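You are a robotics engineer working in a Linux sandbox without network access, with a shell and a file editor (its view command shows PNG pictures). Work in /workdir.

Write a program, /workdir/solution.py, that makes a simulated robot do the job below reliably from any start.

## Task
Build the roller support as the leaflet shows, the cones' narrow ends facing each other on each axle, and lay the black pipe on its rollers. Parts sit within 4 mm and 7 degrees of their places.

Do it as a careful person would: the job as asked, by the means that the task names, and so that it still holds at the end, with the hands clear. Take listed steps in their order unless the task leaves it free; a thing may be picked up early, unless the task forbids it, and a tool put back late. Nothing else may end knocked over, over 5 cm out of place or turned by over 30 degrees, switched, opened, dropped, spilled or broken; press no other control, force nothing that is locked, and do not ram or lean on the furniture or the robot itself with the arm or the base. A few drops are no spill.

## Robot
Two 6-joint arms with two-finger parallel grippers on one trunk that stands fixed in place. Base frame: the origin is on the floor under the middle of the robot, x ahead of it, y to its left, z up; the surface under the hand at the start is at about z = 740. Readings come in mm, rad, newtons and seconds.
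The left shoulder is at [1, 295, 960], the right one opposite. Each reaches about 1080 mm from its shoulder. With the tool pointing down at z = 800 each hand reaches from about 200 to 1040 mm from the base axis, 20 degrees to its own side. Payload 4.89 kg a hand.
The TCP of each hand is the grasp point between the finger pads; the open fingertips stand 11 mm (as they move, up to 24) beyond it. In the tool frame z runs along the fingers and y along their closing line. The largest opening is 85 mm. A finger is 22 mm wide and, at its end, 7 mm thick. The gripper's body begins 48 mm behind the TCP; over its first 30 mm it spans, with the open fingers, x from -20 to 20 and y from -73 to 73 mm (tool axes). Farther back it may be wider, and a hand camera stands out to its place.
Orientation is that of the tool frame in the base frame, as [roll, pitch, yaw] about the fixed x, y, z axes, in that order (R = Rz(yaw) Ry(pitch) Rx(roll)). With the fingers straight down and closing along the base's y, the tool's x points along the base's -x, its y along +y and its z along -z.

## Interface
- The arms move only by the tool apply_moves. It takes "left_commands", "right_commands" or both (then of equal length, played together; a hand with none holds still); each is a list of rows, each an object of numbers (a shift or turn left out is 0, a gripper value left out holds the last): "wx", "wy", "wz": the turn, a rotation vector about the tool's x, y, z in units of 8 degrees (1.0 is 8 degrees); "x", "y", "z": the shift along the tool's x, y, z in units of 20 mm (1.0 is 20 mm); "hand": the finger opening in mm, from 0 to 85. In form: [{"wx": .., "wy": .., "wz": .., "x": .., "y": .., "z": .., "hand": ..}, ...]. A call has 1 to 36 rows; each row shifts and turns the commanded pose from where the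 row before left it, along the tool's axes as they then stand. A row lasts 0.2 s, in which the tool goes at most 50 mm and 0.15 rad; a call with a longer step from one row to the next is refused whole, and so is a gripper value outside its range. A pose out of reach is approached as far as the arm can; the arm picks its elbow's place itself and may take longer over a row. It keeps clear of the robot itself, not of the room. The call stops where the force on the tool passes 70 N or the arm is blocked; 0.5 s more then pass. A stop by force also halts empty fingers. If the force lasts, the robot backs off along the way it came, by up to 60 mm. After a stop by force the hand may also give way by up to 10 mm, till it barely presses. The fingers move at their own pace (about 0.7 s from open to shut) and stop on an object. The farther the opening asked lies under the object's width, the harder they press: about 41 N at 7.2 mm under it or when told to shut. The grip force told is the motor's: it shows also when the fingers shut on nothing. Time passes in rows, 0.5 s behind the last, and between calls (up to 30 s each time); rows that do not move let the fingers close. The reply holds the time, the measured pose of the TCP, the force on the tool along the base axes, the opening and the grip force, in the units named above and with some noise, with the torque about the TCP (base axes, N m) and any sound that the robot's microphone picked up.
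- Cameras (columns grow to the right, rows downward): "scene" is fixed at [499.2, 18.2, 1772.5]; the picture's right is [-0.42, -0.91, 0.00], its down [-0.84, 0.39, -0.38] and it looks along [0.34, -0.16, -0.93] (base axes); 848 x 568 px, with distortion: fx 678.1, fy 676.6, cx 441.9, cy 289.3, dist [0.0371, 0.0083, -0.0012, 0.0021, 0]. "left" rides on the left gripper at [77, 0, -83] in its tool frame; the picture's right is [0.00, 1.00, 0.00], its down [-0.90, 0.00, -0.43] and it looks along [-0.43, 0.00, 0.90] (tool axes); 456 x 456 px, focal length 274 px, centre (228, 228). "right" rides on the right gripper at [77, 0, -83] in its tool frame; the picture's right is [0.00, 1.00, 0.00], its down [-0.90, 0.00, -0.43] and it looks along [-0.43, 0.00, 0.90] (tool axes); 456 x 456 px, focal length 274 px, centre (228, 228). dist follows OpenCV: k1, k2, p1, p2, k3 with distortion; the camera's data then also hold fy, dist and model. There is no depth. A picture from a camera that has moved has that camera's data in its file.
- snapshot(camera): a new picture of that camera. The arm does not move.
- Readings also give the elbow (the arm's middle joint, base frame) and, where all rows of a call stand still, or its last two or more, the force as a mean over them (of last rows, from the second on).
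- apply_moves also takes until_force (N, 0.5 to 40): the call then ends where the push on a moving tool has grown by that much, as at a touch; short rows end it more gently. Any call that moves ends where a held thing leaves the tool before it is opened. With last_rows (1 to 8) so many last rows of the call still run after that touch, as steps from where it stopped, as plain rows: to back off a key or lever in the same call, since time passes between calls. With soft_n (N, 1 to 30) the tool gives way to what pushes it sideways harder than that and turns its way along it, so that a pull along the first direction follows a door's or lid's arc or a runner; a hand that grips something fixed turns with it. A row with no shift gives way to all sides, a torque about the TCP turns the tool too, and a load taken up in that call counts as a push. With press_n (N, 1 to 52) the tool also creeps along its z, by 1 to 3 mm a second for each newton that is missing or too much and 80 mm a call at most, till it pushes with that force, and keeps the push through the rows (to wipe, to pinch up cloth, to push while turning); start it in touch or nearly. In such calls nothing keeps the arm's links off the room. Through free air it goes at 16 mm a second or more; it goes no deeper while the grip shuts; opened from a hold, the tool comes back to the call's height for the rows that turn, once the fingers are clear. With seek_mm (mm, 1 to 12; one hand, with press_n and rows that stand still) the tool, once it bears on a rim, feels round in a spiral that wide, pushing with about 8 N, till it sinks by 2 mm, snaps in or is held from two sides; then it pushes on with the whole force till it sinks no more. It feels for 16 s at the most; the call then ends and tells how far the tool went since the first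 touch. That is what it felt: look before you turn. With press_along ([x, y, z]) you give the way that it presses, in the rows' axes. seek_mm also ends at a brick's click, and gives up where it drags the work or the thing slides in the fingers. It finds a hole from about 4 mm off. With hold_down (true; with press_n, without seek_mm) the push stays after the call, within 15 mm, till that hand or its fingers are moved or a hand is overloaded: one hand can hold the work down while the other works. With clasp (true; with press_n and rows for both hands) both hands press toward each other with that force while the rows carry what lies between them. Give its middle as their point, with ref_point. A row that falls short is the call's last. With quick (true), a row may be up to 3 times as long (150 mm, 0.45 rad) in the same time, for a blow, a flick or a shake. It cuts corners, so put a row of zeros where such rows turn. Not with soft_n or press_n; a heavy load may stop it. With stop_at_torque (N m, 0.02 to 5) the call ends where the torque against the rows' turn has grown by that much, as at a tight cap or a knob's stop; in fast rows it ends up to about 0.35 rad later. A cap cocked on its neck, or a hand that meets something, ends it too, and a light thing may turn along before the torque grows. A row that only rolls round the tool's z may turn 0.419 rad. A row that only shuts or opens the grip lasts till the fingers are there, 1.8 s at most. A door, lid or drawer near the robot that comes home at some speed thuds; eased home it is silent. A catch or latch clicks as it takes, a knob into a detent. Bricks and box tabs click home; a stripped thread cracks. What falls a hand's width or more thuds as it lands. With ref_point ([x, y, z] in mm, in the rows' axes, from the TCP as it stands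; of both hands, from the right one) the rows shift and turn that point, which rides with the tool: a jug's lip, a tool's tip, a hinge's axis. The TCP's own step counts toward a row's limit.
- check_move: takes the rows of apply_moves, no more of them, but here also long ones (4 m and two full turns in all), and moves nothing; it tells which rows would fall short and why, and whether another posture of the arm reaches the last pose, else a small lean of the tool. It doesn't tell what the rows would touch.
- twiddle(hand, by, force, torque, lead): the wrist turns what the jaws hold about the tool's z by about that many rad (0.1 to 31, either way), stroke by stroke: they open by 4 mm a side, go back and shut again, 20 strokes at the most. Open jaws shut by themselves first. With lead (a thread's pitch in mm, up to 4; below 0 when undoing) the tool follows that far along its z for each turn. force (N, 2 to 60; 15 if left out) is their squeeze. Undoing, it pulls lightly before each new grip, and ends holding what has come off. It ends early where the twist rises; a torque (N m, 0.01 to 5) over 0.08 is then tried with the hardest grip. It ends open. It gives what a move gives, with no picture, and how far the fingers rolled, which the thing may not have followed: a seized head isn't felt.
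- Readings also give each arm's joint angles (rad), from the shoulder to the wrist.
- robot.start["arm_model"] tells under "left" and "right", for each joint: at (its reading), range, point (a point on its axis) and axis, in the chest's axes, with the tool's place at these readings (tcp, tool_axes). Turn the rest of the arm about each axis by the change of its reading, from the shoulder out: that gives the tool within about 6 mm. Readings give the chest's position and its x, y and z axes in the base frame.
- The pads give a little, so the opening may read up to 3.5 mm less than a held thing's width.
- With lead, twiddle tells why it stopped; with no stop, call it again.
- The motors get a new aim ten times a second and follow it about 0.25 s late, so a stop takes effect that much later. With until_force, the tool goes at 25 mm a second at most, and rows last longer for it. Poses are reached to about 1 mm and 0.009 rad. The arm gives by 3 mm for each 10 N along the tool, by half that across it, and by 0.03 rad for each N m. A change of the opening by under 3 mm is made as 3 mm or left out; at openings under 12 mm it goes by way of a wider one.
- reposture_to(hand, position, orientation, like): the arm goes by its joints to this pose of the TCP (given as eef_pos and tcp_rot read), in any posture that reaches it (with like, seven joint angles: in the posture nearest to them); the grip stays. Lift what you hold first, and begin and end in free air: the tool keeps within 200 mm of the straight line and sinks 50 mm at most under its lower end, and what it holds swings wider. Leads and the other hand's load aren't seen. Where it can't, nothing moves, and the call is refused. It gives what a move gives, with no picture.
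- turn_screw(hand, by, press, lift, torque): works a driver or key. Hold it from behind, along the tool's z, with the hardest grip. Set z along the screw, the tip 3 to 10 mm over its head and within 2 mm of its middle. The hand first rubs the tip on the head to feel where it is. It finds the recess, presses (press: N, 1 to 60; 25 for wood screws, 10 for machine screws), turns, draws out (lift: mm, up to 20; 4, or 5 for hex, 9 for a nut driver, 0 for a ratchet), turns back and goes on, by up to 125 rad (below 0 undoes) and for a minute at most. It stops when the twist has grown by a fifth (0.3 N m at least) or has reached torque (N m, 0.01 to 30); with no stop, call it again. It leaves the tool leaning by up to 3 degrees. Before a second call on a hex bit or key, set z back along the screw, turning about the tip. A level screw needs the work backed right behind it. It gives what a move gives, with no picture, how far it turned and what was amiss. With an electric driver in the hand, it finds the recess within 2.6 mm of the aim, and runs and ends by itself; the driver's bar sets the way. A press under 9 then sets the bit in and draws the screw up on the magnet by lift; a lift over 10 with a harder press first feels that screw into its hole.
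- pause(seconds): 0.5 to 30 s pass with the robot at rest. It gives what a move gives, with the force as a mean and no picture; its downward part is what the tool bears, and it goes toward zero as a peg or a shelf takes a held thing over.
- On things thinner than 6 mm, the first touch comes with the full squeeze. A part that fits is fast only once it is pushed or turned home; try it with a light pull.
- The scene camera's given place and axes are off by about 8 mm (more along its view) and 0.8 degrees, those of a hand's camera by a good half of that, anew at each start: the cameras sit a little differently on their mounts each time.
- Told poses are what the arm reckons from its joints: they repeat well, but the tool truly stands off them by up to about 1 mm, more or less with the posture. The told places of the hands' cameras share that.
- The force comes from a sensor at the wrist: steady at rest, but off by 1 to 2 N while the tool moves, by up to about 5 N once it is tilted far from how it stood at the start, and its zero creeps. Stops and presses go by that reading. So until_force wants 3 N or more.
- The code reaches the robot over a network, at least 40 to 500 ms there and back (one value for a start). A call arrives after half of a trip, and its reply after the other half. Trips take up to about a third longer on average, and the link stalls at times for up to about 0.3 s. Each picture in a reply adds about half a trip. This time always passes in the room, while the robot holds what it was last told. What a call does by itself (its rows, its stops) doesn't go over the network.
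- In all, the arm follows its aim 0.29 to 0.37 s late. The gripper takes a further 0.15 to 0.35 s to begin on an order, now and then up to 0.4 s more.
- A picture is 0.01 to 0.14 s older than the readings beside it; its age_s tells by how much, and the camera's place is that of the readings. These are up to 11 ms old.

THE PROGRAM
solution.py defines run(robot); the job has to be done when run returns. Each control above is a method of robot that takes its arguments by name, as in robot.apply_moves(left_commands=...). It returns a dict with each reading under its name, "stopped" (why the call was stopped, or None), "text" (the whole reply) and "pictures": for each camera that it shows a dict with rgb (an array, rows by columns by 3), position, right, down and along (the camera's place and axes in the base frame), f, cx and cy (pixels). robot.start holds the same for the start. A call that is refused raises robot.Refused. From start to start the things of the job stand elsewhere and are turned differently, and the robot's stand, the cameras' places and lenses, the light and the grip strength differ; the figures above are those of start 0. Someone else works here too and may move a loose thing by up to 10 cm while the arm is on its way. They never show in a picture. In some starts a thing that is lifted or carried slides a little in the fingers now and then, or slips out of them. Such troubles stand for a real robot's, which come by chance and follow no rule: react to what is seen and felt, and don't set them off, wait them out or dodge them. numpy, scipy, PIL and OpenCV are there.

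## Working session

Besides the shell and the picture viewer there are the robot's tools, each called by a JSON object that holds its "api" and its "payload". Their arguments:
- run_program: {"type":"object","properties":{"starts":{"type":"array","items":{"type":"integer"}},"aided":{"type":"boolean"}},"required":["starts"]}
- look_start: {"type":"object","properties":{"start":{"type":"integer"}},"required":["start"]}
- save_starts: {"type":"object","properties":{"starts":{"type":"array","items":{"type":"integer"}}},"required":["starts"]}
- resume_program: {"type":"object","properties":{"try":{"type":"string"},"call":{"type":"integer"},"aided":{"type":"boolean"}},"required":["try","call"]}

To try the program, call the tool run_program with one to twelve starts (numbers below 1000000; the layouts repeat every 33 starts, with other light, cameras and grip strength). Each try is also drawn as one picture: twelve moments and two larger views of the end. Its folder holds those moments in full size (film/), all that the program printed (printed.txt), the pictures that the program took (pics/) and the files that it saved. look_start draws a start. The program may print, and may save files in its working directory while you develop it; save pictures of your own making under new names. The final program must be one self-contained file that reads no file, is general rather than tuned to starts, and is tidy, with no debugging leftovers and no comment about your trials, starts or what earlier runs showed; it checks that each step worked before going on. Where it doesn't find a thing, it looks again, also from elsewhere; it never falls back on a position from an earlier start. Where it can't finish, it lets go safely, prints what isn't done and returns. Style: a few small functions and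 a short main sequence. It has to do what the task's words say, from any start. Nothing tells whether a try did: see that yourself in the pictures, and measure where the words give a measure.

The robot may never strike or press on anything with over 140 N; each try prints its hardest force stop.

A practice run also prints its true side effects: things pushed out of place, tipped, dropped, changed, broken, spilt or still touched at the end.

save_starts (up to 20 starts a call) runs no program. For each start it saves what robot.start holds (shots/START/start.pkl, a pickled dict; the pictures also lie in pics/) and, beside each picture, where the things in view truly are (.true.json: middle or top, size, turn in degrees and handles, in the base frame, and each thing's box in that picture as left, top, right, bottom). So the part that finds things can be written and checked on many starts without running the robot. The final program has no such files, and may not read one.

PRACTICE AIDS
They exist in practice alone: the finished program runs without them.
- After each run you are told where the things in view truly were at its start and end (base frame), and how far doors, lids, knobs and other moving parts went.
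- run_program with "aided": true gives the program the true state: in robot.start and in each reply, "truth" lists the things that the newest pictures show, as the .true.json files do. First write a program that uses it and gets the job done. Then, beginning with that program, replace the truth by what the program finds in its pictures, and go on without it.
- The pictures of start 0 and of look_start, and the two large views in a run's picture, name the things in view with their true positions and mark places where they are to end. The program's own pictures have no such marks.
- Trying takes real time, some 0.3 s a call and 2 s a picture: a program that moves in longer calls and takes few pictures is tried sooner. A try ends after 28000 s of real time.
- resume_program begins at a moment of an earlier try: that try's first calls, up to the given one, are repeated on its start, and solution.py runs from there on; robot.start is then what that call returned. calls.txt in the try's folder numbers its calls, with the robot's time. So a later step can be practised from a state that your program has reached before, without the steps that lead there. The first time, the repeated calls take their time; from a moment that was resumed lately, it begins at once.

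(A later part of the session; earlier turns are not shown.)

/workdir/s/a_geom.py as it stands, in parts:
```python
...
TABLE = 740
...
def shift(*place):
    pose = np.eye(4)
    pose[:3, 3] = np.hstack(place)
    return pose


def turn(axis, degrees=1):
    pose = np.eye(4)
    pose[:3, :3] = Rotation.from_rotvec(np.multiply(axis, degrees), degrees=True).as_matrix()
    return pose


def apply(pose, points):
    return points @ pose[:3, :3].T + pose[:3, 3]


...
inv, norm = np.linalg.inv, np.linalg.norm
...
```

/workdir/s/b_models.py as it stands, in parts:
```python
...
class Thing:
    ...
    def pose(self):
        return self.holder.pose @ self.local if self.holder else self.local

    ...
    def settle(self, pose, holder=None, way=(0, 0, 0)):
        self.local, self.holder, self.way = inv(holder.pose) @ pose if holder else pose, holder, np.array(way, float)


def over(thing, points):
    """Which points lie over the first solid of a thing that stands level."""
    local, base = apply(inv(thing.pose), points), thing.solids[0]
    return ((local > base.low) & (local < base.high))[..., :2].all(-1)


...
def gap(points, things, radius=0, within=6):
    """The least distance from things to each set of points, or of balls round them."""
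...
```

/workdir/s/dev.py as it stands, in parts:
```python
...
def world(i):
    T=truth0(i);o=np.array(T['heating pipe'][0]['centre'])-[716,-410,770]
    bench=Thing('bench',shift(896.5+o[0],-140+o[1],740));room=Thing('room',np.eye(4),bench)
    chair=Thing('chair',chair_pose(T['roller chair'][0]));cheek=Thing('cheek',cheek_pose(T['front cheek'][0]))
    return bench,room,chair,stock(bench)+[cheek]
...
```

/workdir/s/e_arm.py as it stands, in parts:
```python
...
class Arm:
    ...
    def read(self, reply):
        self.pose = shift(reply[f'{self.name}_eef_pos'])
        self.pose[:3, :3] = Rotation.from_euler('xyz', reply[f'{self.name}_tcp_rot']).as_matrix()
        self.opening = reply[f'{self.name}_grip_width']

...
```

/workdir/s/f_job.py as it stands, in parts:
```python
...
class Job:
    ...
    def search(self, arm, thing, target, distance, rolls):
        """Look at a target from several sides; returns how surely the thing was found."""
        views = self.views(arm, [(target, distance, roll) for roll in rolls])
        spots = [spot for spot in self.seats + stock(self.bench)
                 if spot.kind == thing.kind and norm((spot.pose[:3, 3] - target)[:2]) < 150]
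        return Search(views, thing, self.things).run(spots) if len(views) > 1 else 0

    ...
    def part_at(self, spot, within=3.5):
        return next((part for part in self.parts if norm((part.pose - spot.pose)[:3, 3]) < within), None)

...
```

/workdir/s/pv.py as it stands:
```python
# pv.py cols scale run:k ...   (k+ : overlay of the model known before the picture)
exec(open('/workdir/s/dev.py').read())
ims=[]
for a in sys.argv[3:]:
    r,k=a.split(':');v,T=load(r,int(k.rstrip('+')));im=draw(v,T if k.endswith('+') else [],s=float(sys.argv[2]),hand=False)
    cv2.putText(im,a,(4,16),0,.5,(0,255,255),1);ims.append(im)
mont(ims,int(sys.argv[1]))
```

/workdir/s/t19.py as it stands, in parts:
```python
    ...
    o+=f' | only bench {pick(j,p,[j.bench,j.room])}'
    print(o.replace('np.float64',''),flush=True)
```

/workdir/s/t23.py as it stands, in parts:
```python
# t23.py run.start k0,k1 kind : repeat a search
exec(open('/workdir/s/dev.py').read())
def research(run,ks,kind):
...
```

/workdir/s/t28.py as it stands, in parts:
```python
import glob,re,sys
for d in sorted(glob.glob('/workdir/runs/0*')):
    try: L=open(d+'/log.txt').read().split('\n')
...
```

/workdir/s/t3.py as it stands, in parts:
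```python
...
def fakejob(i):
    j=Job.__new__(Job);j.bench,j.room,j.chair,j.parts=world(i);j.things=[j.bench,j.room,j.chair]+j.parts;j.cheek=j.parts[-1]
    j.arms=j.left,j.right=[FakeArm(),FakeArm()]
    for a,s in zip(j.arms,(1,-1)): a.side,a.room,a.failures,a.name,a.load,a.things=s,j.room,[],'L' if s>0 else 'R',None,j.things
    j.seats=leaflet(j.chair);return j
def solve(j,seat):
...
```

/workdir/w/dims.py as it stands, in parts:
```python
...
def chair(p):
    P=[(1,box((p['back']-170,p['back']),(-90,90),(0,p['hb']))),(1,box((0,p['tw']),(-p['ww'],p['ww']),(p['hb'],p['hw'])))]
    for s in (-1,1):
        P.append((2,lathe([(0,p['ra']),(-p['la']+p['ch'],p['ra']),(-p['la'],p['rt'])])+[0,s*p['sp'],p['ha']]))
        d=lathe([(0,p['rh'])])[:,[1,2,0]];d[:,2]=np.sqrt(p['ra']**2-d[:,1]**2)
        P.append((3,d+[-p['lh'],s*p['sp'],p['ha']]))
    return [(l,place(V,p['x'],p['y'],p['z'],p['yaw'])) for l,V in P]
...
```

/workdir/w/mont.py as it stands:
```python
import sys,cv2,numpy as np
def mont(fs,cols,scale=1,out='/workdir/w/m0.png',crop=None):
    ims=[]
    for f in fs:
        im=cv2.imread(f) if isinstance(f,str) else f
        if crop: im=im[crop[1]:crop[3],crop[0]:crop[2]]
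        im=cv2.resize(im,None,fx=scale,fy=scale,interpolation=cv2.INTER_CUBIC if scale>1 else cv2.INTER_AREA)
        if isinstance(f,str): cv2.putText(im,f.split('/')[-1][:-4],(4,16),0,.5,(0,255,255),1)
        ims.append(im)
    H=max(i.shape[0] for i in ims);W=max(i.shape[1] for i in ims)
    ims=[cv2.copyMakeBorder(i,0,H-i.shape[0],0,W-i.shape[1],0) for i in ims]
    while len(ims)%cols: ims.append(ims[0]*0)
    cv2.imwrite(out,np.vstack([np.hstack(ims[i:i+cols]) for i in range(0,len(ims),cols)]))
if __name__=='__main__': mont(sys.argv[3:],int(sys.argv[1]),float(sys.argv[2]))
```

{"api": "run_program", "payload": {"starts": [29,30,31,32,0,9,10], "aided": true}}

```text
start 29: the program ran to its end; ended at 1678 s after 553 calls; force stops 0; side effects: none; picture: runs/034_start29/film.png
truly, at the start (base frame, mm): roller chair middle [771.0, -185.0, 774.0], turned 29.0 degrees; spacer sleeve middle [888.0, 197.0, 794.0], turned -90.0 degrees; cone roller middle [881.0, 135.0, 794.0], turned -90.0 degrees; cone roller middle [881.0, 55.0, 794.0], turned -90.0 degrees; spacer sleeve middle [888.0, -7.0, 794.0], turned -90.0 degrees; linch pin middle [690.0, 200.0, 774.0], turned -90.0 degrees; spacer sleeve middle [888.0, -373.0, 794.0], turned -90.0 degrees; cone roller middle [881.0, -435.0, 794.0], turned -90.0 degrees; cone roller middle [881.0, -515.0, 794.0], turned -90.0 degrees; spacer sleeve middle [888.0, -577.0, 794.0], turned -90.0 degrees; linch pin middle [750.0, 200.0, 774.0], turned -90.0 degrees; front cheek middle [713.0, 14.0, 769.0], turned 175.0 degrees; heating pipe middle [716.0, -460.0, 770.0], turned -180.0 degrees
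truly, at the end (base frame, mm): roller chair middle [771.0, -184.0, 774.0], turned 29.0 degrees; spacer sleeve middle [733.0, -220.0, 794.0], turned 29.0 degrees; cone roller middle [722.0, -199.0, 794.0], turned 29.0 degrees; cone roller middle [809.0, -151.0, 794.0], turned 29.0 degrees; spacer sleeve middle [696.0, -151.0, 794.0], turned 29.0 degrees; linch pin middle [831.0, -192.0, 802.0], turned 163.0 degrees; spacer sleeve middle [783.0, -103.0, 794.0], turned 29.0 degrees; cone roller middle [795.0, -125.0, 794.0], turned 29.0 degrees; cone roller middle [707.0, -172.0, 794.0], turned 29.0 degrees; spacer sleeve middle [821.0, -172.0, 794.0], turned -151.0 degrees; linch pin middle [744.0, -238.0, 802.0], turned 163.0 degrees; front cheek middle [789.0, -219.0, 779.0], turned 29.0 degrees; heating pipe middle [759.0, -161.0, 835.0], turned -61.0 degrees

start 30: the program ran to its end; ended at 975 s after 340 calls; force stops 0; side effects: none; picture: runs/034_start30/film.png
truly, at the start (base frame, mm): roller chair middle [828.0, -170.0, 774.0], turned -12.0 degrees; spacer sleeve middle [938.0, 197.0, 794.0], turned -90.0 degrees; cone roller middle [932.0, 135.0, 794.0], turned -90.0 degrees; cone roller middle [932.0, 55.0, 794.0], turned -90.0 degrees; spacer sleeve middle [937.0, -7.0, 794.0], turned -90.0 degrees; linch pin middle [740.0, 200.0, 774.0], turned -90.0 degrees; spacer sleeve middle [937.0, -373.0, 794.0], turned -90.0 degrees; cone roller middle [931.0, -435.0, 794.0], turned -90.0 degrees; cone roller middle [931.0, -515.0, 794.0], turned -90.0 degrees; spacer sleeve middle [937.0, -577.0, 794.0], turned -90.0 degrees; linch pin middle [800.0, 200.0, 774.0], turned -90.0 degrees; front cheek middle [755.0, 79.0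, 769.0], turned 114.0 degrees; heating pipe middle [765.0, -460.0, 770.0], turned -180.0 degrees
truly, at the end (base frame, mm): roller chair middle [828.0, -170.0, 774.0], turned -12.0 degrees; spacer sleeve middle [776.0, -172.0, 794.0], turned -12.0 degrees; cone roller middle [781.0, -149.0, 794.0], turned 168.0 degrees; cone roller middle [879.0, -169.0, 794.0], turned 168.0 degrees; spacer sleeve middle [792.0, -96.0, 794.0], turned -12.0 degrees; linch pin middle [869.0, -214.0, 802.0], turned 123.0 degrees; spacer sleeve middle [890.0, -117.0, 794.0], turned -12.0 degrees; cone roller middle [885.0, -140.0, 794.0], turned -12.0 degrees; cone roller middle [787.0, -120.0, 794.0], turned -12.0 degrees; spacer sleeve middle [874.0, -193.0, 794.0], turned -12.0 degrees; linch pin middle [772.0, -194.0, 802.0], turned 123.0 degrees; front cheek middle [819.0, -208.0, 779.0], turned -12.0 degrees; heating pipe middle [834.0, -145.0, 835.0], turned -94.0 degrees

start 31: the program ran to its end; ended at 989 s after 313 calls; force stops 0; side effects: none; picture: runs/034_start31/film.png
truly, at the start (base frame, mm): roller chair middle [804.0, -217.0, 774.0], turned -98.0 degrees; spacer sleeve middle [888.0, 197.0, 794.0], turned -90.0 degrees; cone roller middle [881.0, 135.0, 794.0], turned -90.0 degrees; cone roller middle [881.0, 55.0, 794.0], turned -90.0 degrees; spacer sleeve middle [888.0, -7.0, 794.0], turned -90.0 degrees; linch pin middle [690.0, 200.0, 774.0], turned -90.0 degrees; spacer sleeve middle [888.0, -373.0, 794.0], turned -90.0 degrees; cone roller middle [881.0, -435.0, 794.0], turned -90.0 degrees; cone roller middle [881.0, -515.0, 794.0], turned -90.0 degrees; spacer sleeve middle [888.0, -577.0, 794.0], turned -90.0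 degrees; linch pin middle [750.0, 200.0, 774.0], turned -90.0 degrees; front cheek middle [732.0, 39.0, 769.0], turned -78.0 degrees; heating pipe middle [716.0, -460.0, 770.0], turned -180.0 degrees
truly, at the end (base frame, mm): roller chair middle [804.0, -217.0, 774.0], turned -98.0 degrees; spacer sleeve middle [798.0, -166.0, 794.0], turned -98.0 degrees; cone roller middle [822.0, -169.0, 794.0], turned 82.0 degrees; cone roller middle [809.0, -268.0, 794.0], turned 82.0 degrees; spacer sleeve middle [875.0, -176.0, 794.0], turned -98.0 degrees; linch pin middle [764.0, -262.0, 802.0], turned 82.0 degrees; spacer sleeve middle [862.0, -276.0, 794.0], turned -98.0 degrees; cone roller middle [838.0, -272.0, 794.0], turned -98.0 degrees; cone roller middle [852.0, -173.0, 794.0], turned -98.0 degrees; spacer sleeve middle [785.0, -265.0, 794.0], turned -98.0 degrees; linch pin middle [776.0, -162.0, 802.0], turned 22.0 degrees; front cheek middle [766.0, -212.0, 779.0], turned -98.0 degrees; heating pipe middle [830.0, -221.0, 835.0], turned -8.0 degrees

start 32: the program ran to its end; ended at 1184 s after 418 calls; force stops 0; side effects: none; picture: runs/034_start32/film.png
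truly, at the start (base frame, mm): roller chair middle [798.0, -172.0, 774.0], turned -8.0 degrees; spacer sleeve middle [888.0, 247.0, 794.0], turned -90.0 degrees; cone roller middle [881.0, 185.0, 794.0], turned -90.0 degrees; cone roller middle [881.0, 105.0, 794.0], turned -90.0 degrees; spacer sleeve middle [888.0, 43.0, 794.0], turned -90.0 degrees; linch pin middle [690.0, 250.0, 774.0], turned -90.0 degrees; spacer sleeve middle [888.0, -323.0, 794.0], turned -90.0 degrees; cone roller middle [881.0, -385.0, 794.0], turned -90.0 degrees; cone roller middle [881.0, -465.0, 794.0], turned -90.0 degrees; spacer sleeve middle [888.0, -527.0, 794.0], turned -90.0 degrees; linch pin middle [750.0, 250.0, 774.0], turned -90.0 degrees; front cheek middle [681.0, 17.0, 769.0], turned -96.0 degrees; heating pipe middle [716.0, -410.0, 770.0], turned -180.0 degrees
truly, at the end (base frame, mm): roller chair middle [798.0, -172.0, 774.0], turned -8.0 degrees; spacer sleeve middle [746.0, -179.0, 794.0], turned -8.0 degrees; cone roller middle [749.0, -155.0, 794.0], turned 172.0 degrees; cone roller middle [849.0, -168.0, 794.0], turned 172.0 degrees; spacer sleeve middle [757.0, -101.0, 794.0], turned -8.0 degrees; linch pin middle [843.0, -214.0, 802.0], turned 127.0 degrees; spacer sleeve middle [856.0, -115.0, 794.0], turned -8.0 degrees; cone roller middle [852.0, -138.0, 794.0], turned -8.0 degrees; cone roller middle [753.0, -125.0, 794.0], turned -8.0 degrees; spacer sleeve middle [845.0, -192.0, 794.0], turned -8.0 degrees; linch pin middle [744.0, -201.0, 802.0], turned 127.0 degrees; front cheek middle [792.0, -211.0, 779.0], turned -8.0 degrees; heating pipe middle [801.0, -147.0, 835.0], turned -98.0 degrees

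start 0: the program ran to its end; ended at 1079 s after 385 calls; force stops 0; side effects: none; picture: runs/034_start0/film.png
truly, at the start (base frame, mm): roller chair middle [796.0, -180.0, 774.0], turned -68.0 degrees; spacer sleeve middle [888.0, 247.0, 794.0], turned -90.0 degrees; cone roller middle [881.0, 185.0, 794.0], turned -90.0 degrees; cone roller middle [881.0, 105.0, 794.0], turned -90.0 degrees; spacer sleeve middle [888.0, 43.0, 794.0], turned -90.0 degrees; linch pin middle [690.0, 250.0, 774.0], turned -90.0 degrees; spacer sleeve middle [888.0, -323.0, 794.0], turned -90.0 degrees; cone roller middle [881.0, -385.0, 794.0], turned -90.0 degrees; cone roller middle [881.0, -465.0, 794.0], turned -90.0 degrees; spacer sleeve middle [888.0, -527.0, 794.0], turned -90.0 degrees; linch pin middle [750.0, 250.0, 774.0], turned -90.0 degrees; front cheek middle [755.0, 119.0, 769.0], turned 126.0 degrees; heating pipe middle [716.0, -410.0, 770.0], turned -180.0 degrees
truly, at the end (base frame, mm): roller chair middle [796.0, -180.0, 774.0], turned -68.0 degrees; spacer sleeve middle [765.0, -138.0, 794.0], turned 112.0 degrees; cone roller middle [788.0, -129.0, 794.0], turned -73.0 degrees; cone roller middle [825.0, -222.0, 794.0], turned 112.0 degrees; spacer sleeve middle [838.0, -109.0, 794.0], turned -68.0 degrees; linch pin middle [782.0, -240.0, 802.0], turned 37.0 degrees; spacer sleeve middle [875.0, -202.0, 794.0], turned 112.0 degrees; cone roller middle [853.0, -211.0, 794.0], turned -68.0 degrees; cone roller middle [816.0, -118.0, 794.0], turned 112.0 degrees; spacer sleeve middle [802.0, -231.0, 794.0], turned -68.0 degrees; linch pin middle [746.0, -147.0, 802.0], turned -69.0 degrees; front cheek middle [760.0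, -195.0, 779.0], turned -68.0 degrees; heating pipe middle [820.0, -171.0, 835.0], turned -158.0 degrees

start 9: the program ran to its end; ended at 1802 s after 578 calls; force stops 0; side effects: none; picture: runs/034_start9/film.png
truly, at the start (base frame, mm): roller chair middle [802.0, -170.0, 774.0], turned -155.0 degrees; spacer sleeve middle [938.0, 247.0, 794.0], turned -90.0 degrees; cone roller middle [931.0, 185.0, 794.0], turned -90.0 degrees; cone roller middle [931.0, 105.0, 794.0], turned -90.0 degrees; spacer sleeve middle [938.0, 43.0, 794.0], turned -90.0 degrees; linch pin middle [740.0, 250.0, 774.0], turned -90.0 degrees; spacer sleeve middle [938.0, -323.0, 794.0], turned -90.0 degrees; cone roller middle [931.0, -385.0, 794.0], turned -90.0 degrees; cone roller middle [931.0, -465.0, 794.0], turned -90.0 degrees; spacer sleeve middle [938.0, -527.0, 794.0], turned -90.0 degrees; linch pin middle [800.0, 250.0, 774.0], turned -90.0 degrees; front cheek middle [805.0, 22.0, 769.0], turned 144.0 degrees; heating pipe middle [766.0, -410.0, 770.0], turned -180.0 degrees
truly, at the end (base frame, mm): roller chair middle [802.0, -170.0, 774.0], turned -155.0 degrees; spacer sleeve middle [842.0, -137.0, 794.0], turned -155.0 degrees; cone roller middle [852.0, -159.0, 794.0], turned 25.0 degrees; cone roller middle [761.0, -201.0, 794.0], turned 25.0 degrees; spacer sleeve middle [874.0, -208.0, 794.0], turned -155.0 degrees; linch pin middle [741.0, -159.0, 802.0], turned -155.0 degrees; spacer sleeve middle [783.0, -250.0, 794.0], turned 25.0 degrees; cone roller middle [773.0, -228.0, 794.0], turned 25.0 degrees; cone roller middle [864.0, -186.0, 794.0], turned -155.0 degrees; spacer sleeve middle [751.0, -179.0, 794.0], turned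 -155.0 degrees; linch pin middle [833.0, -117.0, 802.0], turned -155.0 degrees; front cheek middle [786.0, -134.0, 779.0], turned -155.0 degrees; heating pipe middle [813.0, -193.0, 835.0], turned -65.0 degrees

start 10: the program ran to its end; ended at 813 s after 289 calls; force stops 0; side effects: none; picture: runs/034_start10/film.png
truly, at the start (base frame, mm): roller chair middle [782.0, -133.0, 774.0], turned 33.0 degrees; spacer sleeve middle [888.0, 247.0, 794.0], turned -90.0 degrees; cone roller middle [881.0, 185.0, 794.0], turned -90.0 degrees; cone roller middle [881.0, 105.0, 794.0], turned -90.0 degrees; spacer sleeve middle [888.0, 43.0, 794.0], turned -90.0 degrees; linch pin middle [690.0, 250.0, 774.0], turned -90.0 degrees; spacer sleeve middle [888.0, -323.0, 794.0], turned -90.0 degrees; cone roller middle [881.0, -385.0, 794.0], turned -90.0 degrees; cone roller middle [881.0, -465.0, 794.0], turned -90.0 degrees; spacer sleeve middle [888.0, -527.0, 794.0], turned -90.0 degrees; linch pin middle [750.0, 250.0, 774.0], turned -90.0 degrees; front cheek middle [709.0, 101.0, 769.0], turned 140.0 degrees; heating pipe middle [716.0, -410.0, 770.0], turned -180.0 degrees
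truly, at the end (base frame, mm): roller chair middle [782.0, -132.0, 774.0], turned 33.0 degrees; spacer sleeve middle [747.0, -170.0, 794.0], turned 33.0 degrees; cone roller middle [734.0, -150.0, 794.0], turned -147.0 degrees; cone roller middle [818.0, -96.0, 794.0], turned -147.0 degrees; spacer sleeve middle [704.0, -105.0, 794.0], turned 33.0 degrees; linch pin middle [842.0, -135.0, 802.0], turned 167.0 degrees; spacer sleeve middle [789.0, -51.0, 794.0], turned 33.0 degrees; cone roller middle [802.0, -71.0, 794.0], turned 33.0 degrees; cone roller middle [717.0, -125.0, 794.0], turned 33.0 degrees; spacer sleeve middle [831.0, -116.0, 794.0], turned 33.0 degrees; linch pin middle [758.0, -189.0, 802.0], turned -147.0 degrees; front cheek middle [802.0, -166.0, 779.0], turned 33.0 degrees; heating pipe middle [768.0, -110.0, 835.0], turned -57.0 degrees
```

```bash
cd /workdir/s; python3 chk.py 34 | cut -c1-260
```

```text
== 034_start0 OK  1.0 1.1 1.0 1.3 1.0 1.2 1.2 1.1 1.3/0 0.6/6 1.2/5 1.0/0 
  77.2 sleeve R1.9 DROP snd Xput [p19 sleeve 0.84 e2 t90/90] [p22 sleeve 0.95 e1 t90/90] 
  312.7 cone R0.1 DROP snd Xput [p42 cone 0.78 e1 t119/61] [p45 cone 0.88 e1 t119/61] 
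  512.0 cone L2.3 DROP snd Xput [p61 cone 0.92 e1 t180/0] [p64 cone 0.91 e2 t180/0] 
  723.5 sleeve R8.4 DROP snd Xput [p80 sleeve 0.66 e3 t90/90] [p83 sleeve 0.71 e2 t90/90] 
  971.3 pin L3.7 !slide_home 
== 034_start9 OK  1.5 1.3 1.5 1.2 1.1 1.0 1.1 1.0 1.5/0 1.0/5 0.5/5 0.9/0 
  81.6 sleeve R2.2 DROP snd Xput [p19 sleeve 0.74 e1 t90/90] [p22 sleeve 0.66 e0 t90/90] 
  333.6 cone R0.4 DROP snd Xput [p42 cone 0.75 e1 t119/61] [p45 cone 0.71 e1 t119/61] 
  425.7 cone R0.0hANY>via Xtake [p53 cone 0.83 e1 t118/61] [p56 cone 0.73 e1 t118/61] 
  639.8 cone R0.2 DROP snd Xput [p72 cone 0.88 e1 t180/0] [p75 cone 0.90 e1 t180/0] 
  795.2 cone R4.5 DROP snd Xput [p87 cone 0.83 e3 t0/180] [p90 cone 0.94 e2 t0/180] 
  1118.7 sleeve L8.5>via !approach Xtake [p114 sleeve 0.78 e2 t90/90] [p117 sleeve 0.67 e2 t90/90] 
  1219.4 sleeve L8.2>via SLIP snd Xtravel [p125 sleeve 0.73 e2 t180/173] [p128 sleeve 0.82 e1 t180/180] 
  1326.0 sleeve R10.1 DROP Xput [p136 sleeve 0.86 e2 t0/180] [p139 sleeve 0.84 e2 t0/180] 
  1437.3 sleeve R10.8 SLIP snd Xtake [p147 sleeve 0.82 e1 t0/180] [p150 sleeve 0.87 e1 t0/180] 
== 034_start10 OK  1.3 1.2 1.2 1.3 1.1 1.0 1.1 1.0 2.2/0 1.3/6 1.2/5 0.7/0 
  405.4 sleeve R2.4 DROP snd Xput [p43 sleeve 0.82 e0 t0/180] [p46 sleeve 0.79 e0 t0/180] 
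== 034_start29 OK  1.0 1.1 1.5 1.1 1.4 1.1 1.3 1.2 1.8/0 1.8/6 0.9/6 1.0/0 
  78.9 sleeve R1.9 DROP snd Xput [p19 sleeve 0.76 e0 t90/90] [p22 sleeve 0.81 e1 t90/90] 
  226.8 sleeve R2.4 DROP snd Xput [p34 sleeve 0.71 e3 t90/87] [p37 sleeve 0.75 e3 t90/87] 
  322.7 sleeve R3.4 SLIP Xtake [p45 sleeve 0.69 e4 t0/165] [p48 sleeve 0.56 e4 t0/165] 
  409.8 sleeve R9.7 Xput [p59 sleeve 0.77 e2 t90/88] [p62 sleeve 0.80 e1 t90/89] 
  554.4 cone R0.3 DROP snd Xput [p70 cone 0.95 e1 t119/61] [p73 cone 0.96 e1 t119/61] 
  753.4 cone R1.3 DROP snd Xput [p89 cone 0.94 e1 t0/180] [p92 cone 0.95 e1 t0/180] 
  963.9 cone R2.2 DROP snd Xput [p108 cone 0.91 e1 t119/61] [p111 cone 0.90 e1 t119/61] 
  1108.2 sleeve R2.2 DROP snd Xput [p123 sleeve 0.70 e2 t180/174] [p126 sleeve 0.71 e1 t180/178] 
  1275.2 sleeve R10.7 SLIP Xapproach [p139 sleeve 0.91 e1 t90/90] [p142 sleeve 0.90 e1 t90/90] 
== 034_start30 OK  1.1 1.2 1.1 1.3 1.2 1.1 1.0 1.1 1.5/0 0.9/6 0.2/6 1.0/8 
  145.4 sleeve R3.3 DROP snd Xput [p23 sleeve 0.91 e0 t90/90] [p26 sleeve 0.96 e0 t90/90] 
  288.1 cone R0.4 DROP snd Xput [p38 cone 0.88 e1 t119/61] [p41 cone 0.90 e1 t119/61] 
  432.1 cone R0.2 Xput [p56 cone 0.92 e2 t90/90] [p59 cone 0.89 e1 t90/90] 
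== 034_start31 OK  1.2 1.2 1.1 1.1 1.5 1.0 1.3 1.1 1.4/0 1.7/5 0.7/5 0.8/0 
  375.1 cone R2.6 SLIP snd Xput [p39 cone 0.92 e1 t180/0] [p42 cone 0.94 e1 t180/0] 
  610.9 sleeve R7.6 DROP snd Xput [p58 sleeve 0.74 e1 t90/90] [p61 sleeve 0.69 e1 t90/90] 
== 034_start32 OK  1.2 1.2 1.6 1.7 1.0 1.7 1.2 1.6 1.4/0 0.5/6 1.4/6 1.2/0 
  131.2 sleeve R2.7 DROP snd Xput [p23 sleeve 0.72 e1 t90/90] [p26 sleeve 0.72 e0 t90/90] 
  220.4 sleeve R5.3 unseen:p30:sleeve Xput [p37 sleeve 0.66 e1 t90/91] [p40 sleeve 0.70 e1 t90/88] 
  328.4 cone R0.3 DROP Xput [p48 cone 0.90 e1 t0/180] [p51 cone 0.69 e1 t0/180] 
  419.9 cone R11.5 Xput [p62 cone 0.93 e1 t90/91] [p65 cone 0.90 e0 t90/91] 
  543.4 cone R0.1 DROP snd Xput [p73 cone 0.90 e1 t119/61] [p76 cone 0.90 e1 t119/61] 
  790.8 sleeve R2.3 DROP snd Xput [p96 sleeve 0.73 e0 t180/180] [p99 sleeve 0.92 e0 t180/180] 
```

```bash
cd /workdir/s; tail -n 2 ../runs/034_start30/log.txt | cut -c1-200; python3 - <<'EOF'
import cv2,glob,numpy as np
ims=[]
for s in (30,29,0,9):
    f=sorted(glob.glob(f'/workdir/runs/034_start{s}/pics/*_right.png')+glob.glob(f'/workdir/runs/034_start{s}/pics/*_left.png'))
    ims.append(cv2.imread(f[-2]))
cv2.imwrite('/workdir/w/m0.png',np.hstack(ims))
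EOF
ls ../runs/034_start30/film ../runs/034_start30/pics | tail -n 8
```

```text
 965.2 c334   STOP right row 12 (right hand): the force on the tool changed by as mu [833.6, -144.2, 836.5] F [-0.9, -0.4, -1.5] w 46.8
 970.7 c338   see p91 pipe 0.76[0.1 0 0 0 0 -0.4] 0.90[0.1 -0.2 0 0 0 -0.6] -> err[0 0.5 -0.3] tilt90/90 
380_right.json
380_right.png
382_right.json
382_right.png
388_right.json
388_right.png
390_scene.json
390_scene.png
```

View /workdir/runs/034_start30/film.png

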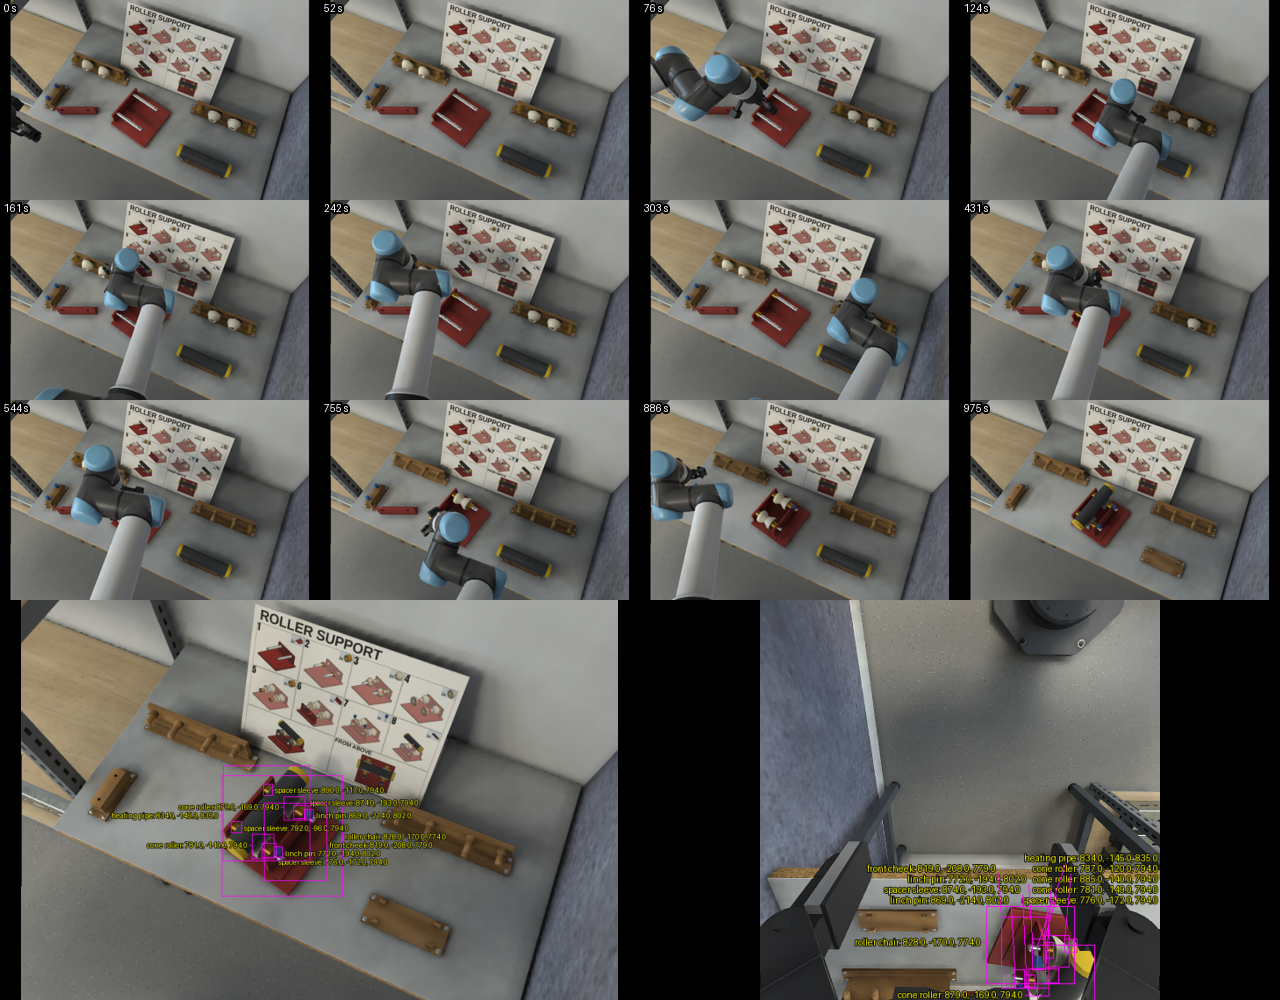

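```bash
cd /workdir/s; a=$(ls ../runs/034_start29/v_*.pkl | wc -l); b=$(ls ../runs/034_start0/v_*.pkl | wc -l); python3 pv.py 3 1 34.30:91+ 34.29:$((a-4)) 34.0:$((b-4))
```

```text
(no output)
```

View /workdir/w/m0.png

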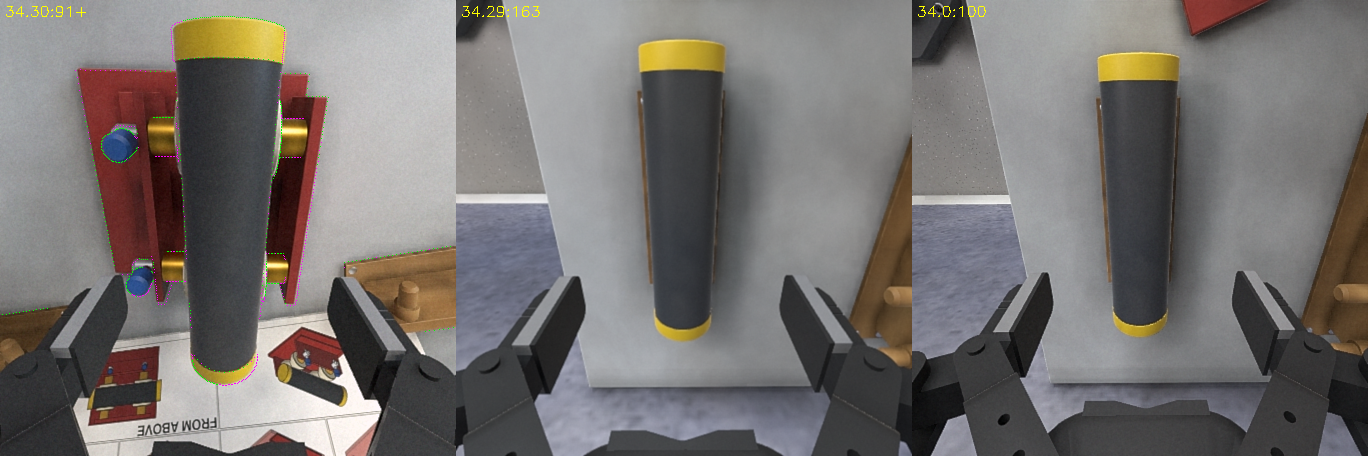

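```bash
cd /workdir/s; grep -n "def world" -A12 dev.py; cat > t29.py <<'EOF'
# random layouts: t29.py first count
exec(open('/workdir/s/t3.py').read().split("\nif __name__")[0])
mid=lambda t:apply(t.pose,(t.corners.min(0)+t.corners.max(0))/2)
W=[world(i) for i in range(33)];C=np.array([apply(inv(w[0].pose),mid(w[2])) for w in W]);K=np.array([apply(inv(w[0].pose),mid(w[3][-1])) for w in W])
if sys.argv[1]=='0': print(C.min(0).round(),C.max(0).round(),K.min(0).round(),K.max(0).round(),sorted({tuple(np.round(w[0].pose[:2,3]/10)*10) for w in W}))
def grid(p): return apply(p.pose,np.vstack([np.array(list(product(*np.linspace(s.low,s.high,9).T))) for s in p.solids[:2]]))+Z
def layout(n):
    rng=np.random.default_rng(n);j=fakejob(int(rng.integers(33)))
    while True:
        for t,R in((j.chair,C),(j.cheek,K)):
            c=apply(j.bench.pose,rng.uniform(R.min(0),R.max(0)));t.local=turn(Z,rng.uniform(0,360))@shift(0,0,TABLE-t.corners[:,2].min());t.local=shift((c-mid(t))*(1,1,0))@t.local
        if all(gap(grid(t),[o for o in j.things if o not in(t,j.room)],within=30)>m and over(j.room,grid(t)).all() for t,m in((j.chair,12),(j.cheek,20))): return j
if __name__=='__main__':
  for n in range(int(sys.argv[1]),int(sys.argv[1])+int(sys.argv[2])):
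    j=layout(n);out=[];t0=time.time()
    for seat in j.seats:
        r=solve(j,seat);out.append(r)
        if not j.part_at(seat):
            p=[p for p in j.parts if p.kind==seat.kind and p.holder is not j.chair][0];p.settle(seat.pose,j.chair,seat.way)
    s=' '.join(out);worst=max(map(float,__import__('re').findall(r':([\d.]+)d',s)))
    print(n,*([j.bench.pose[:2,3].round(),apply(inv(j.bench.pose),mid(j.chair))[:2].round(),round(np.degrees(np.arctan2(*j.chair.pose[1::-1,0]))),s] if 'NONE' in s or 'LOOP' in s else [round(worst)]),end='\n' if 'NONE' in s or 'LOOP' in s else '; ',flush=True)
EOF
(OMP_NUM_THREADS=1 timeout 570 python3 t29.py 0 30 > /tmp/a.txt 2>&1 &) ; OMP_NUM_THREADS=1 timeout 560 python3 t29.py 100 30 > /tmp/b.txt 2>&1; sleep 10; cat /tmp/a.txt /tmp/b.txt | sed 's/np.float64//g'
```

```text
34:def world(i):
35-    T=truth0(i);o=np.array(T['heating pipe'][0]['centre'])-[716,-410,770]
36-    bench=Thing('bench',shift(896.5+o[0],-140+o[1],740));room=Thing('room',np.eye(4),bench)
37-    chair=Thing('chair',chair_pose(T['roller chair'][0]));cheek=Thing('cheek',cheek_pose(T['front cheek'][0]))
38-    return bench,room,chair,stock(bench)+[cheek]
39-def lean(T): return np.degrees(np.arccos(-T[2,2]))
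40-def rundir(run): return glob.glob("/workdir/runs/%03d_start%s"%(int(str(run).split(".")[0]),(str(run)+".*").split(".")[1]))[0]
41-def load(run,k):
42-    """view and things as they were just before picture k"""
43-    d=pickle.load(open(f'{rundir(run)}/v_{k:03d}.pkl','rb'));d['pic']['rgb']=cv2.imdecode(d['pic']['rgb'],1);h=d['cam']
44-    arms={n:FakeArm(m,w if w is not None else (1,1,1)) for n,(m,w) in d['state']['arms'].items()}
45-    for n,a in arms.items(): a.pose=posed(d,n);a.opening=d[n+'_grip_width'];a.side=1 if n=='left' else -1;a.name=n;a.aim=a.pose;a.load=None
46-    T=[Thing(k_,l,None,w) for k_,l,_,w in d['state']['things']]
[-169.  -51.   34.] [-65. 163.  34.] [-249.  -52.   30.] [116. 327.  30.] [((900.0), (-240.0)), ((900.0), (-190.0)), ((900.0), (-140.0)), ((900.0), (-90.0)), ((950.0), (-190.0)), ((950.0), (-140.0))]
0 9; 1 7; 2 8; 3 6; 4 7; 5 10; 6 8; 7 7; 8 6; 9 [896. -90.] [-87.  -9.] 46 R:2.2d20 L:2.3d20 R:0.4d20 R:0.1d26 L:1.1d20 L:1.1d20 R:3.2d20 L:6.4d7 NONE R:4.2d7 L:2.9d10 R:1.0d20
10 6; 11 8; 12 7; 13 7; 14 8; 15 9; 16 7; 17 9; 18 12; 100 5; 101 8; 102 8; 103 [ 896. -190.] [-123.   52.] 158 R:2.1d20 R:2.6d20 R:0.4d20 R:0.3d26 R:1.3d20 R:2.3d20 R:2.8d20 R:6.8d11 NONE R:2.6d10 R:3.1d11 R:1.0d20
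104 [896. -90.] [-138.   98.] -166 L:2.5d20 R:3.5d20 L:0.6d20 L:1.3d20 R:0.5d20 R:0.2d26 R:6.0d10 L:7.1d7 NONE L:2.4d10 L:2.6d10 R:1.0d20
105 9; 106 7; 107 6; 108 [ 896. -140.] [-153.   -2.] -24 R:1.9d20 R:2.7d20 R:0.3d20 R:0.1d26 R:2.4d15 R:3.8d15 R:2.6d20 R:8.2d7>peg>R:2.1d26 NONE L:2.7d10 L:3.2d10 R:1.0d20
109 [ 896. -190.] [-128.    6.] 29 R:1.9d20 R:2.4d20 R:0.3d20 R:0.1d26 R:1.6d20 R:2.5d20 R:2.5d20 R:6.6d10 NONE R:2.8d10 R:3.4d11 R:1.0d20
```

```bash
cd /workdir/s; python3 - <<'EOF'
import sys;sys.argv=['','1','0'];exec(open('t29.py').read())
print(sorted(map(tuple,K[:,:2].round().astype(int).tolist())))
for n in (9,103,104,108,109):
    j=layout(n);print(n,apply(inv(j.bench.pose),mid(j.cheek))[:2].round(),round(np.degrees(np.arctan2(*j.cheek.pose[1::-1,0]))))
EOF
```

```text
[(-249, 99), (-235, 232), (-225, -52), (-220, 264), (-215, 157), (-209, 223), (-204, 180), (-204, 299), (-195, 258), (-191, 269), (-191, 312), (-189, 307), (-188, 241), (-185, 241), (-184, 204), (-180, 213), (-180, 247), (-176, 213), (-172, 178), (-172, 220), (-167, 193), (-165, 251), (-164, 229), (-164, 243), (-148, 179), (-144, 211), (-142, 162), (-142, 259), (-128, 228), (-121, 238), (-118, 214), (-98, 327), (116, 312)]
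9 [103.  -2.] 136
103 [102.  65.] 91
104 [ 66. -10.] 91
108 [93. 84.] 93
109 [104.  62.] -68
```

```bash
cd /workdir/s; awk 'length>120{print FILENAME":"FNR":"$0}' [a-f]_*.py; python3 -m pyflakes --version 2>&1 | head -1
```

```text
b_models.py:15:    solids += [box('wood', (-236.3, -116.7), (368.2, 411.8), (0, 6)), box('wood', (-221.3, -131.7), (376, 404), (6, 34)),
b_models.py:28:             box('paper', (-1200, 400), (-700, -508), (-700, 1200)), box('paper', (246, 400), (-700, 900), (-700, 1200)),
c_vision.py:158:                rows.append(np.c_[grade, error + grade[:, :size] @ state[:size], weight, leeway, [number] * len(points)])
c_vision.py:169:    return {thing: good[owner == number].sum() / ((owner == number).sum() + 10) for number, thing in enumerate(measured)}
c_vision.py:270:            if score > .25 and all(norm(way) > 20 or norm(twist) > 25 for way, twist in (offset(pose, old) for old in chosen)):
c_vision.py:295:        """Put the thing where the pictures show it best, be that on the way to one of the spots; returns how sure that is."""
d_plan.py:28:    for flip, pitch, aside, depth in product(flips, pitches, (-8.5, -6, -3, 0, 3, 6, 8.5), (2.5, 4.5, 7, 10.5, 15, 20, 26)):
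d_plan.py:34:            costs.append(3 * (1 - cover) + .01 * abs(aside) + 4.5 * (1 - depth / 26) ** 2 + 2 * (hold != HOLDS[kind][0]))
d_plan.py:67:    """The shortest level shifts, along and across the frames' axes, after which a loose part can be lifted straight up."""
d_plan.py:79:    lines = [np.outer(range(10, 100, 10), (frame @ turn(Z, yaw))[:3, 0]) + 3 * Z for frame in frames for yaw in range(0, 360, 45)]
d_plan.py:138:        ends = [[options(arm, hold, spot, spots is parts and spot.kind == 'cheek' and not spot.holder) for spot in spots]
d_plan.py:148:            moves.append(Move(total[row], arm, hold, poses[row], source.spot, source.turns[source.cost[row].argmin()], target.spot))
d_plan.py:161:            goals = [spot for spot in spots if any(best_move(options, arms, [spot], goals, most / n) for n in (4, 2, 1))]
d_plan.py:188:            costs = access(arm, Thing(part.kind, part.pose, way=ways[free]), hold, tools[free], things) + (13 - depth) / 4
f_job.py:121:        space = gap(places[:, None], standing, within=110 if kind in ('cheek', 'pipe') else 70) - .03 * abs(places[:, 1])
f_job.py:143:        if move := (next_move(self.arms, [Thing(part.kind, part.pose, way=way) for way in ways], seat, stopovers, others)
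f_job.py:205:        """Leave the load on a seat, trying a little to each side that the camera judges poorly; returns whether it went."""
python3.13: No module named pyflakes
```

```bash
cd /workdir/s; python3 - <<'EOF'
import glob,re,collections,numpy as np
D=collections.defaultdict(list)
for f in glob.glob('/workdir/runs/0[23]*/log.txt'):
    if int(f.split('/')[3][:3])<27: continue
    prev=''
    for l in open(f):
        m=re.search(r'see p\d+ (\w+) ([\d.]+)\[.*?\] ([\d.]+)\[',l)
        if m: D[m[1],'pick' if 'PLAN' in prev else 'put'].append(max(float(m[2]),float(m[3])-.12))
        if m and 'PLAN' in prev and 'not seen' in l and m[1]!='pin': print(f.split('/')[3],l[:110])
        prev=l
for k,v in sorted(D.items()): print(k,len(v),np.sort(v)[:8].round(2),np.median(v))
EOF
```

```text
('bench', 'put') 9 [0.57 0.69 0.81 0.83 0.84 0.86 0.87 0.88] 0.84
('chair', 'put') 399 [0.26 0.33 0.34 0.36 0.36 0.36 0.37 0.39] 0.65
('cheek', 'pick') 37 [0.71 0.75 0.77 0.78 0.8  0.8  0.81 0.82] 0.87
('cheek', 'put') 33 [0.61 0.63 0.69 0.7  0.72 0.72 0.73 0.73] 0.78
('cone', 'pick') 180 [0.41 0.43 0.44 0.44 0.47 0.48 0.5  0.53] 0.73
('cone', 'put') 152 [0.5  0.52 0.54 0.6  0.63 0.63 0.64 0.65] 0.9
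('pin', 'pick') 80 [0. 0. 0. 0. 0. 0. 0. 0.] 0.78
('pin', 'put') 64 [0.51 0.57 0.61 0.62 0.64 0.64 0.67 0.67] 0.73
('pipe', 'pick') 29 [0.61 0.85 0.9  0.91 0.91 0.91 0.92 0.92] 0.94
('pipe', 'put') 26 [0.62 0.7  0.72 0.76 0.78 0.79 0.8  0.8 ] 0.85
('sleeve', 'pick') 171 [0.45 0.49 0.5  0.51 0.51 0.52 0.53 0.53] 0.71
('sleeve', 'put') 146 [0.12 0.14 0.17 0.19 0.19 0.29 0.32 0.33] 0.67
```

```bash
cd /workdir/s; cat > t30.py <<'EOF'
exec(open('/workdir/s/dev.py').read())
import re
for d in sorted(glob.glob('/workdir/runs/0*')):
    if int(d.split('/')[-1][:3])<int(sys.argv[1]): continue
    try: L=open(d+'/log.txt').read().split('\n')
    except Exception: continue
    w=world(int(d.split('start')[1])%33)
    for kind,t in (('cheek',w[3][-1]),('pipe',w[3][-2])):
        p=[l for l in L if f'PLAN {kind}' in l]
        if not p: continue
        e=norm(np.array(re.search(r'from \[(.*?)\]',p[0])[1].split(),float)-t.pose[:3,3])
        x=[l[:90] for l in L[:L.index(p[0])+3] if f' {kind} ' in l and ('not seen' in l or 'search' in l)]
        if e>6 or len(x)>(kind=='cheek'): print(d.split('/')[-1],kind,round(e),x)
EOF
python3 t30.py 20
```

```text
(no output)
```

```bash
cd /workdir/s; python3 chk.py 27 28 | cut -c1-200; grep -h "cheek" ../runs/028_start*/log.txt | grep "search\|PLAN" | cut -c1-130; grep -n "def truth0" -A6 dev.py
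```

```text
== 027_start1 OK  1.0 1.2 1.1 1.1 1.2 1.2 1.0 1.5 1.6/0 0.8/5 1.4/5 3.4/0 
  303.0 cone L0.6 SLIP Xtravel [p35 cone 0.72 e3 t7/180] [p38 cone 0.79 e2 t7/172] 
  681.2 cheek R0.6 !slide_home 
  840.1 pipe R1.0 !slide_home Xput [p81 pipe 0.88 e1 t90/90] [p84 pipe 0.88 e1 t90/90]
== 028_start2 OK  1.3 1.3 1.1 1.0 1.4 1.1 1.2 1.1 1.7/0 1.8/3 0.8/6 0.8/1 
  505.4 cheek R0.6 Xtake [p51 cheek 0.97 e1 t0/0] [p54 cheek 0.98 e1 t0/0] 
  649.6 pin L2.6 !slide_home 
== 028_start3 OK  1.2 1.1 1.2 1.2 1.1 1.2 1.0 1.2 1.2/0 0.5/5 1.5/5 1.0/0 
  461.8 cheek R0.2 sliderr[-0.5 1.7 -5.4] tilt0/0 !slide_home !slide_home Xput [p54 cheek 0.86 e1 t0/0] [p57 cheek 0.83 e0 t0/1] 
== 028_start5 OK  1.2 1.3 1.1 1.2 1.0 1.0 1.0 1.0 1.5/0 0.7/4 0.7/5 0.7/0 

== 028_start14 OK  1.4 1.5 1.0 1.1 1.1 1.0 1.0 1.2 1.2/0 0.9/5 0.9/6 0.8/1 

== 028_start15 OK  1.2 1.2 1.3 1.0 1.3 1.0 1.1 1.3 1.5/0 0.9/5 2.0/3 1.0/-1 
  287.8 cone L0.8 SLIP snd Xtravel [p35 cone 0.89 e0 t0/180] [p38 cone 0.91 e0 t0/180] 
== 028_start20 OK  1.3 1.2 1.0 1.3 1.3 1.0 1.5 1.1 1.4/0 1.2/6 1.2/5 1.0/0 
  480.8 cheek L11.9>via sliderr[0.6 -0.5 -2.5] tilt0/0 
  15.1 c7   search p2 cheek 0.93 [752.3 86.9 785.0 0 0 173.3] None err[-0.3 2.0 0.5] tilt0/0 3.2s
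 596.5 c198 PLAN cheek right cost 0.4 hold 0 from [753.8 84.8 785.0] to [798.2 -112.5 795.7] held [0 0 -2.0] axis [-1.0 0 0] 1.1s
  12.9 c7   search p2 cheek 0.91 [737.6 99.6 785.0 0 0 -127.2] None err[-0.3 2.1 0.5] tilt0/0 2.3s
 648.1 c230 PLAN cheek left cost 0.3 hold 0 from [737.1 98.6 785.0] to [750.9 -92.7 795.7] held [0 0 -2.0] axis [-1.0 0 0] 1.0s
  13.4 c7   search p2 cheek 0.97 [791.2 70.9 785.0 0 0 135.0] None err[1.3 0.1 0.5] tilt0/0 3.2s
 505.4 c179 PLAN cheek right cost 0.6 hold 0 from [790.2 72.2 785.0] to [794.7 -113.3 795.7] held [0 0 -2.0] axis [-1.0 0 -0.1] 1.
 579.0 c203   search p51 cheek 0.97 [860.0 66.7 785.0 0 0 127.2] None err[-0.2 1.3 0.5] tilt0/0 2.1s
 596.2 c209   search p54 cheek 0.98 [860.4 66.7 785.0 0 0 127.1] None err[0.2 1.3 0.5] tilt0/0 3.5s
 596.2 c209 PLAN cheek right cost 2.1 hold 0 from [860.4 66.7 785.0] to [794.9 -113.4 795.7] held [0 0 -2.0] axis [-1.0 0 -0.1] 0.
  13.1 c7   search p2 cheek 0.93 [999.3 129.1 785.0 0 0 -113.2] None err[-0.9 1.5 0.5] tilt0/0 2.1s
 480.8 c177 PLAN cheek left cost 11.9 hold 0 from [997.9 128.4 785.0] to [676.4 10.4 785.0] held [-3.0 0 19.5] axis [0.9 0 -0.5] 4
 561.2 c195 PLAN cheek right cost 0.2 hold 0 from [677.6 11.0 782.3] to [764.5 -197.0 795.7] held [0 0 -2.0] axis [1.0 0 0] 0.1s
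  13.8 c7   search p2 cheek 0.91 [703.3 40.5 785.0 0 0 -31.4] None err[-0.4 1.4 0.5] tilt0/0 2.6s
 461.8 c173 PLAN cheek right cost 0.2 hold 0 from [705.3 39.3 785.0] to [766.8 -143.1 795.7] held [0 0 -2.0] axis [-1.0 0 0] 1.2s
 569.0 c217   search p54 cheek 0.86 [765.8 -143.4 793.5 0 0.3 77.9] chair err[0.1 0.4 -0.9] tilt0/0 0.7s
 585.1 c223   search p57 cheek 0.83 [765.7 -143.9 794.9 -1.0 -0.7 78.1] chair err[0.3 -0.1 0.2] tilt0/1 1.4s
  12.7 c7   search p2 cheek 0.91 [662.2 -41.4 785.0 0 0 84.7] None err[1.2 0.9 0.5] tilt0/0 2.3s
 469.4 c181 PLAN cheek right cost 0.2 hold 0 from [663.7 -41.9 785.0] to [793.4 -169.5 795.7] held [0 0 -2.0] axis [-1.0 0 0] 1.0s
27:def truth0(i):
28-    T={}
29-    for t in json.load(open(f'/workdir/shots/{i}/pics/000_scene.true.json'))['things']: T.setdefault(t['name'],[]).append(t)
30-    return T
31-def chair_pose(t):
32-    T=shift(*t['centre'][:2],740)@turn(Z,t['yaw']+90);return T@shift(74,0,0)
33-def cheek_pose(t): return shift(*t['centre'][:2],785)@turn(Z,t['yaw']+180)@shift(0,-14,0)
```

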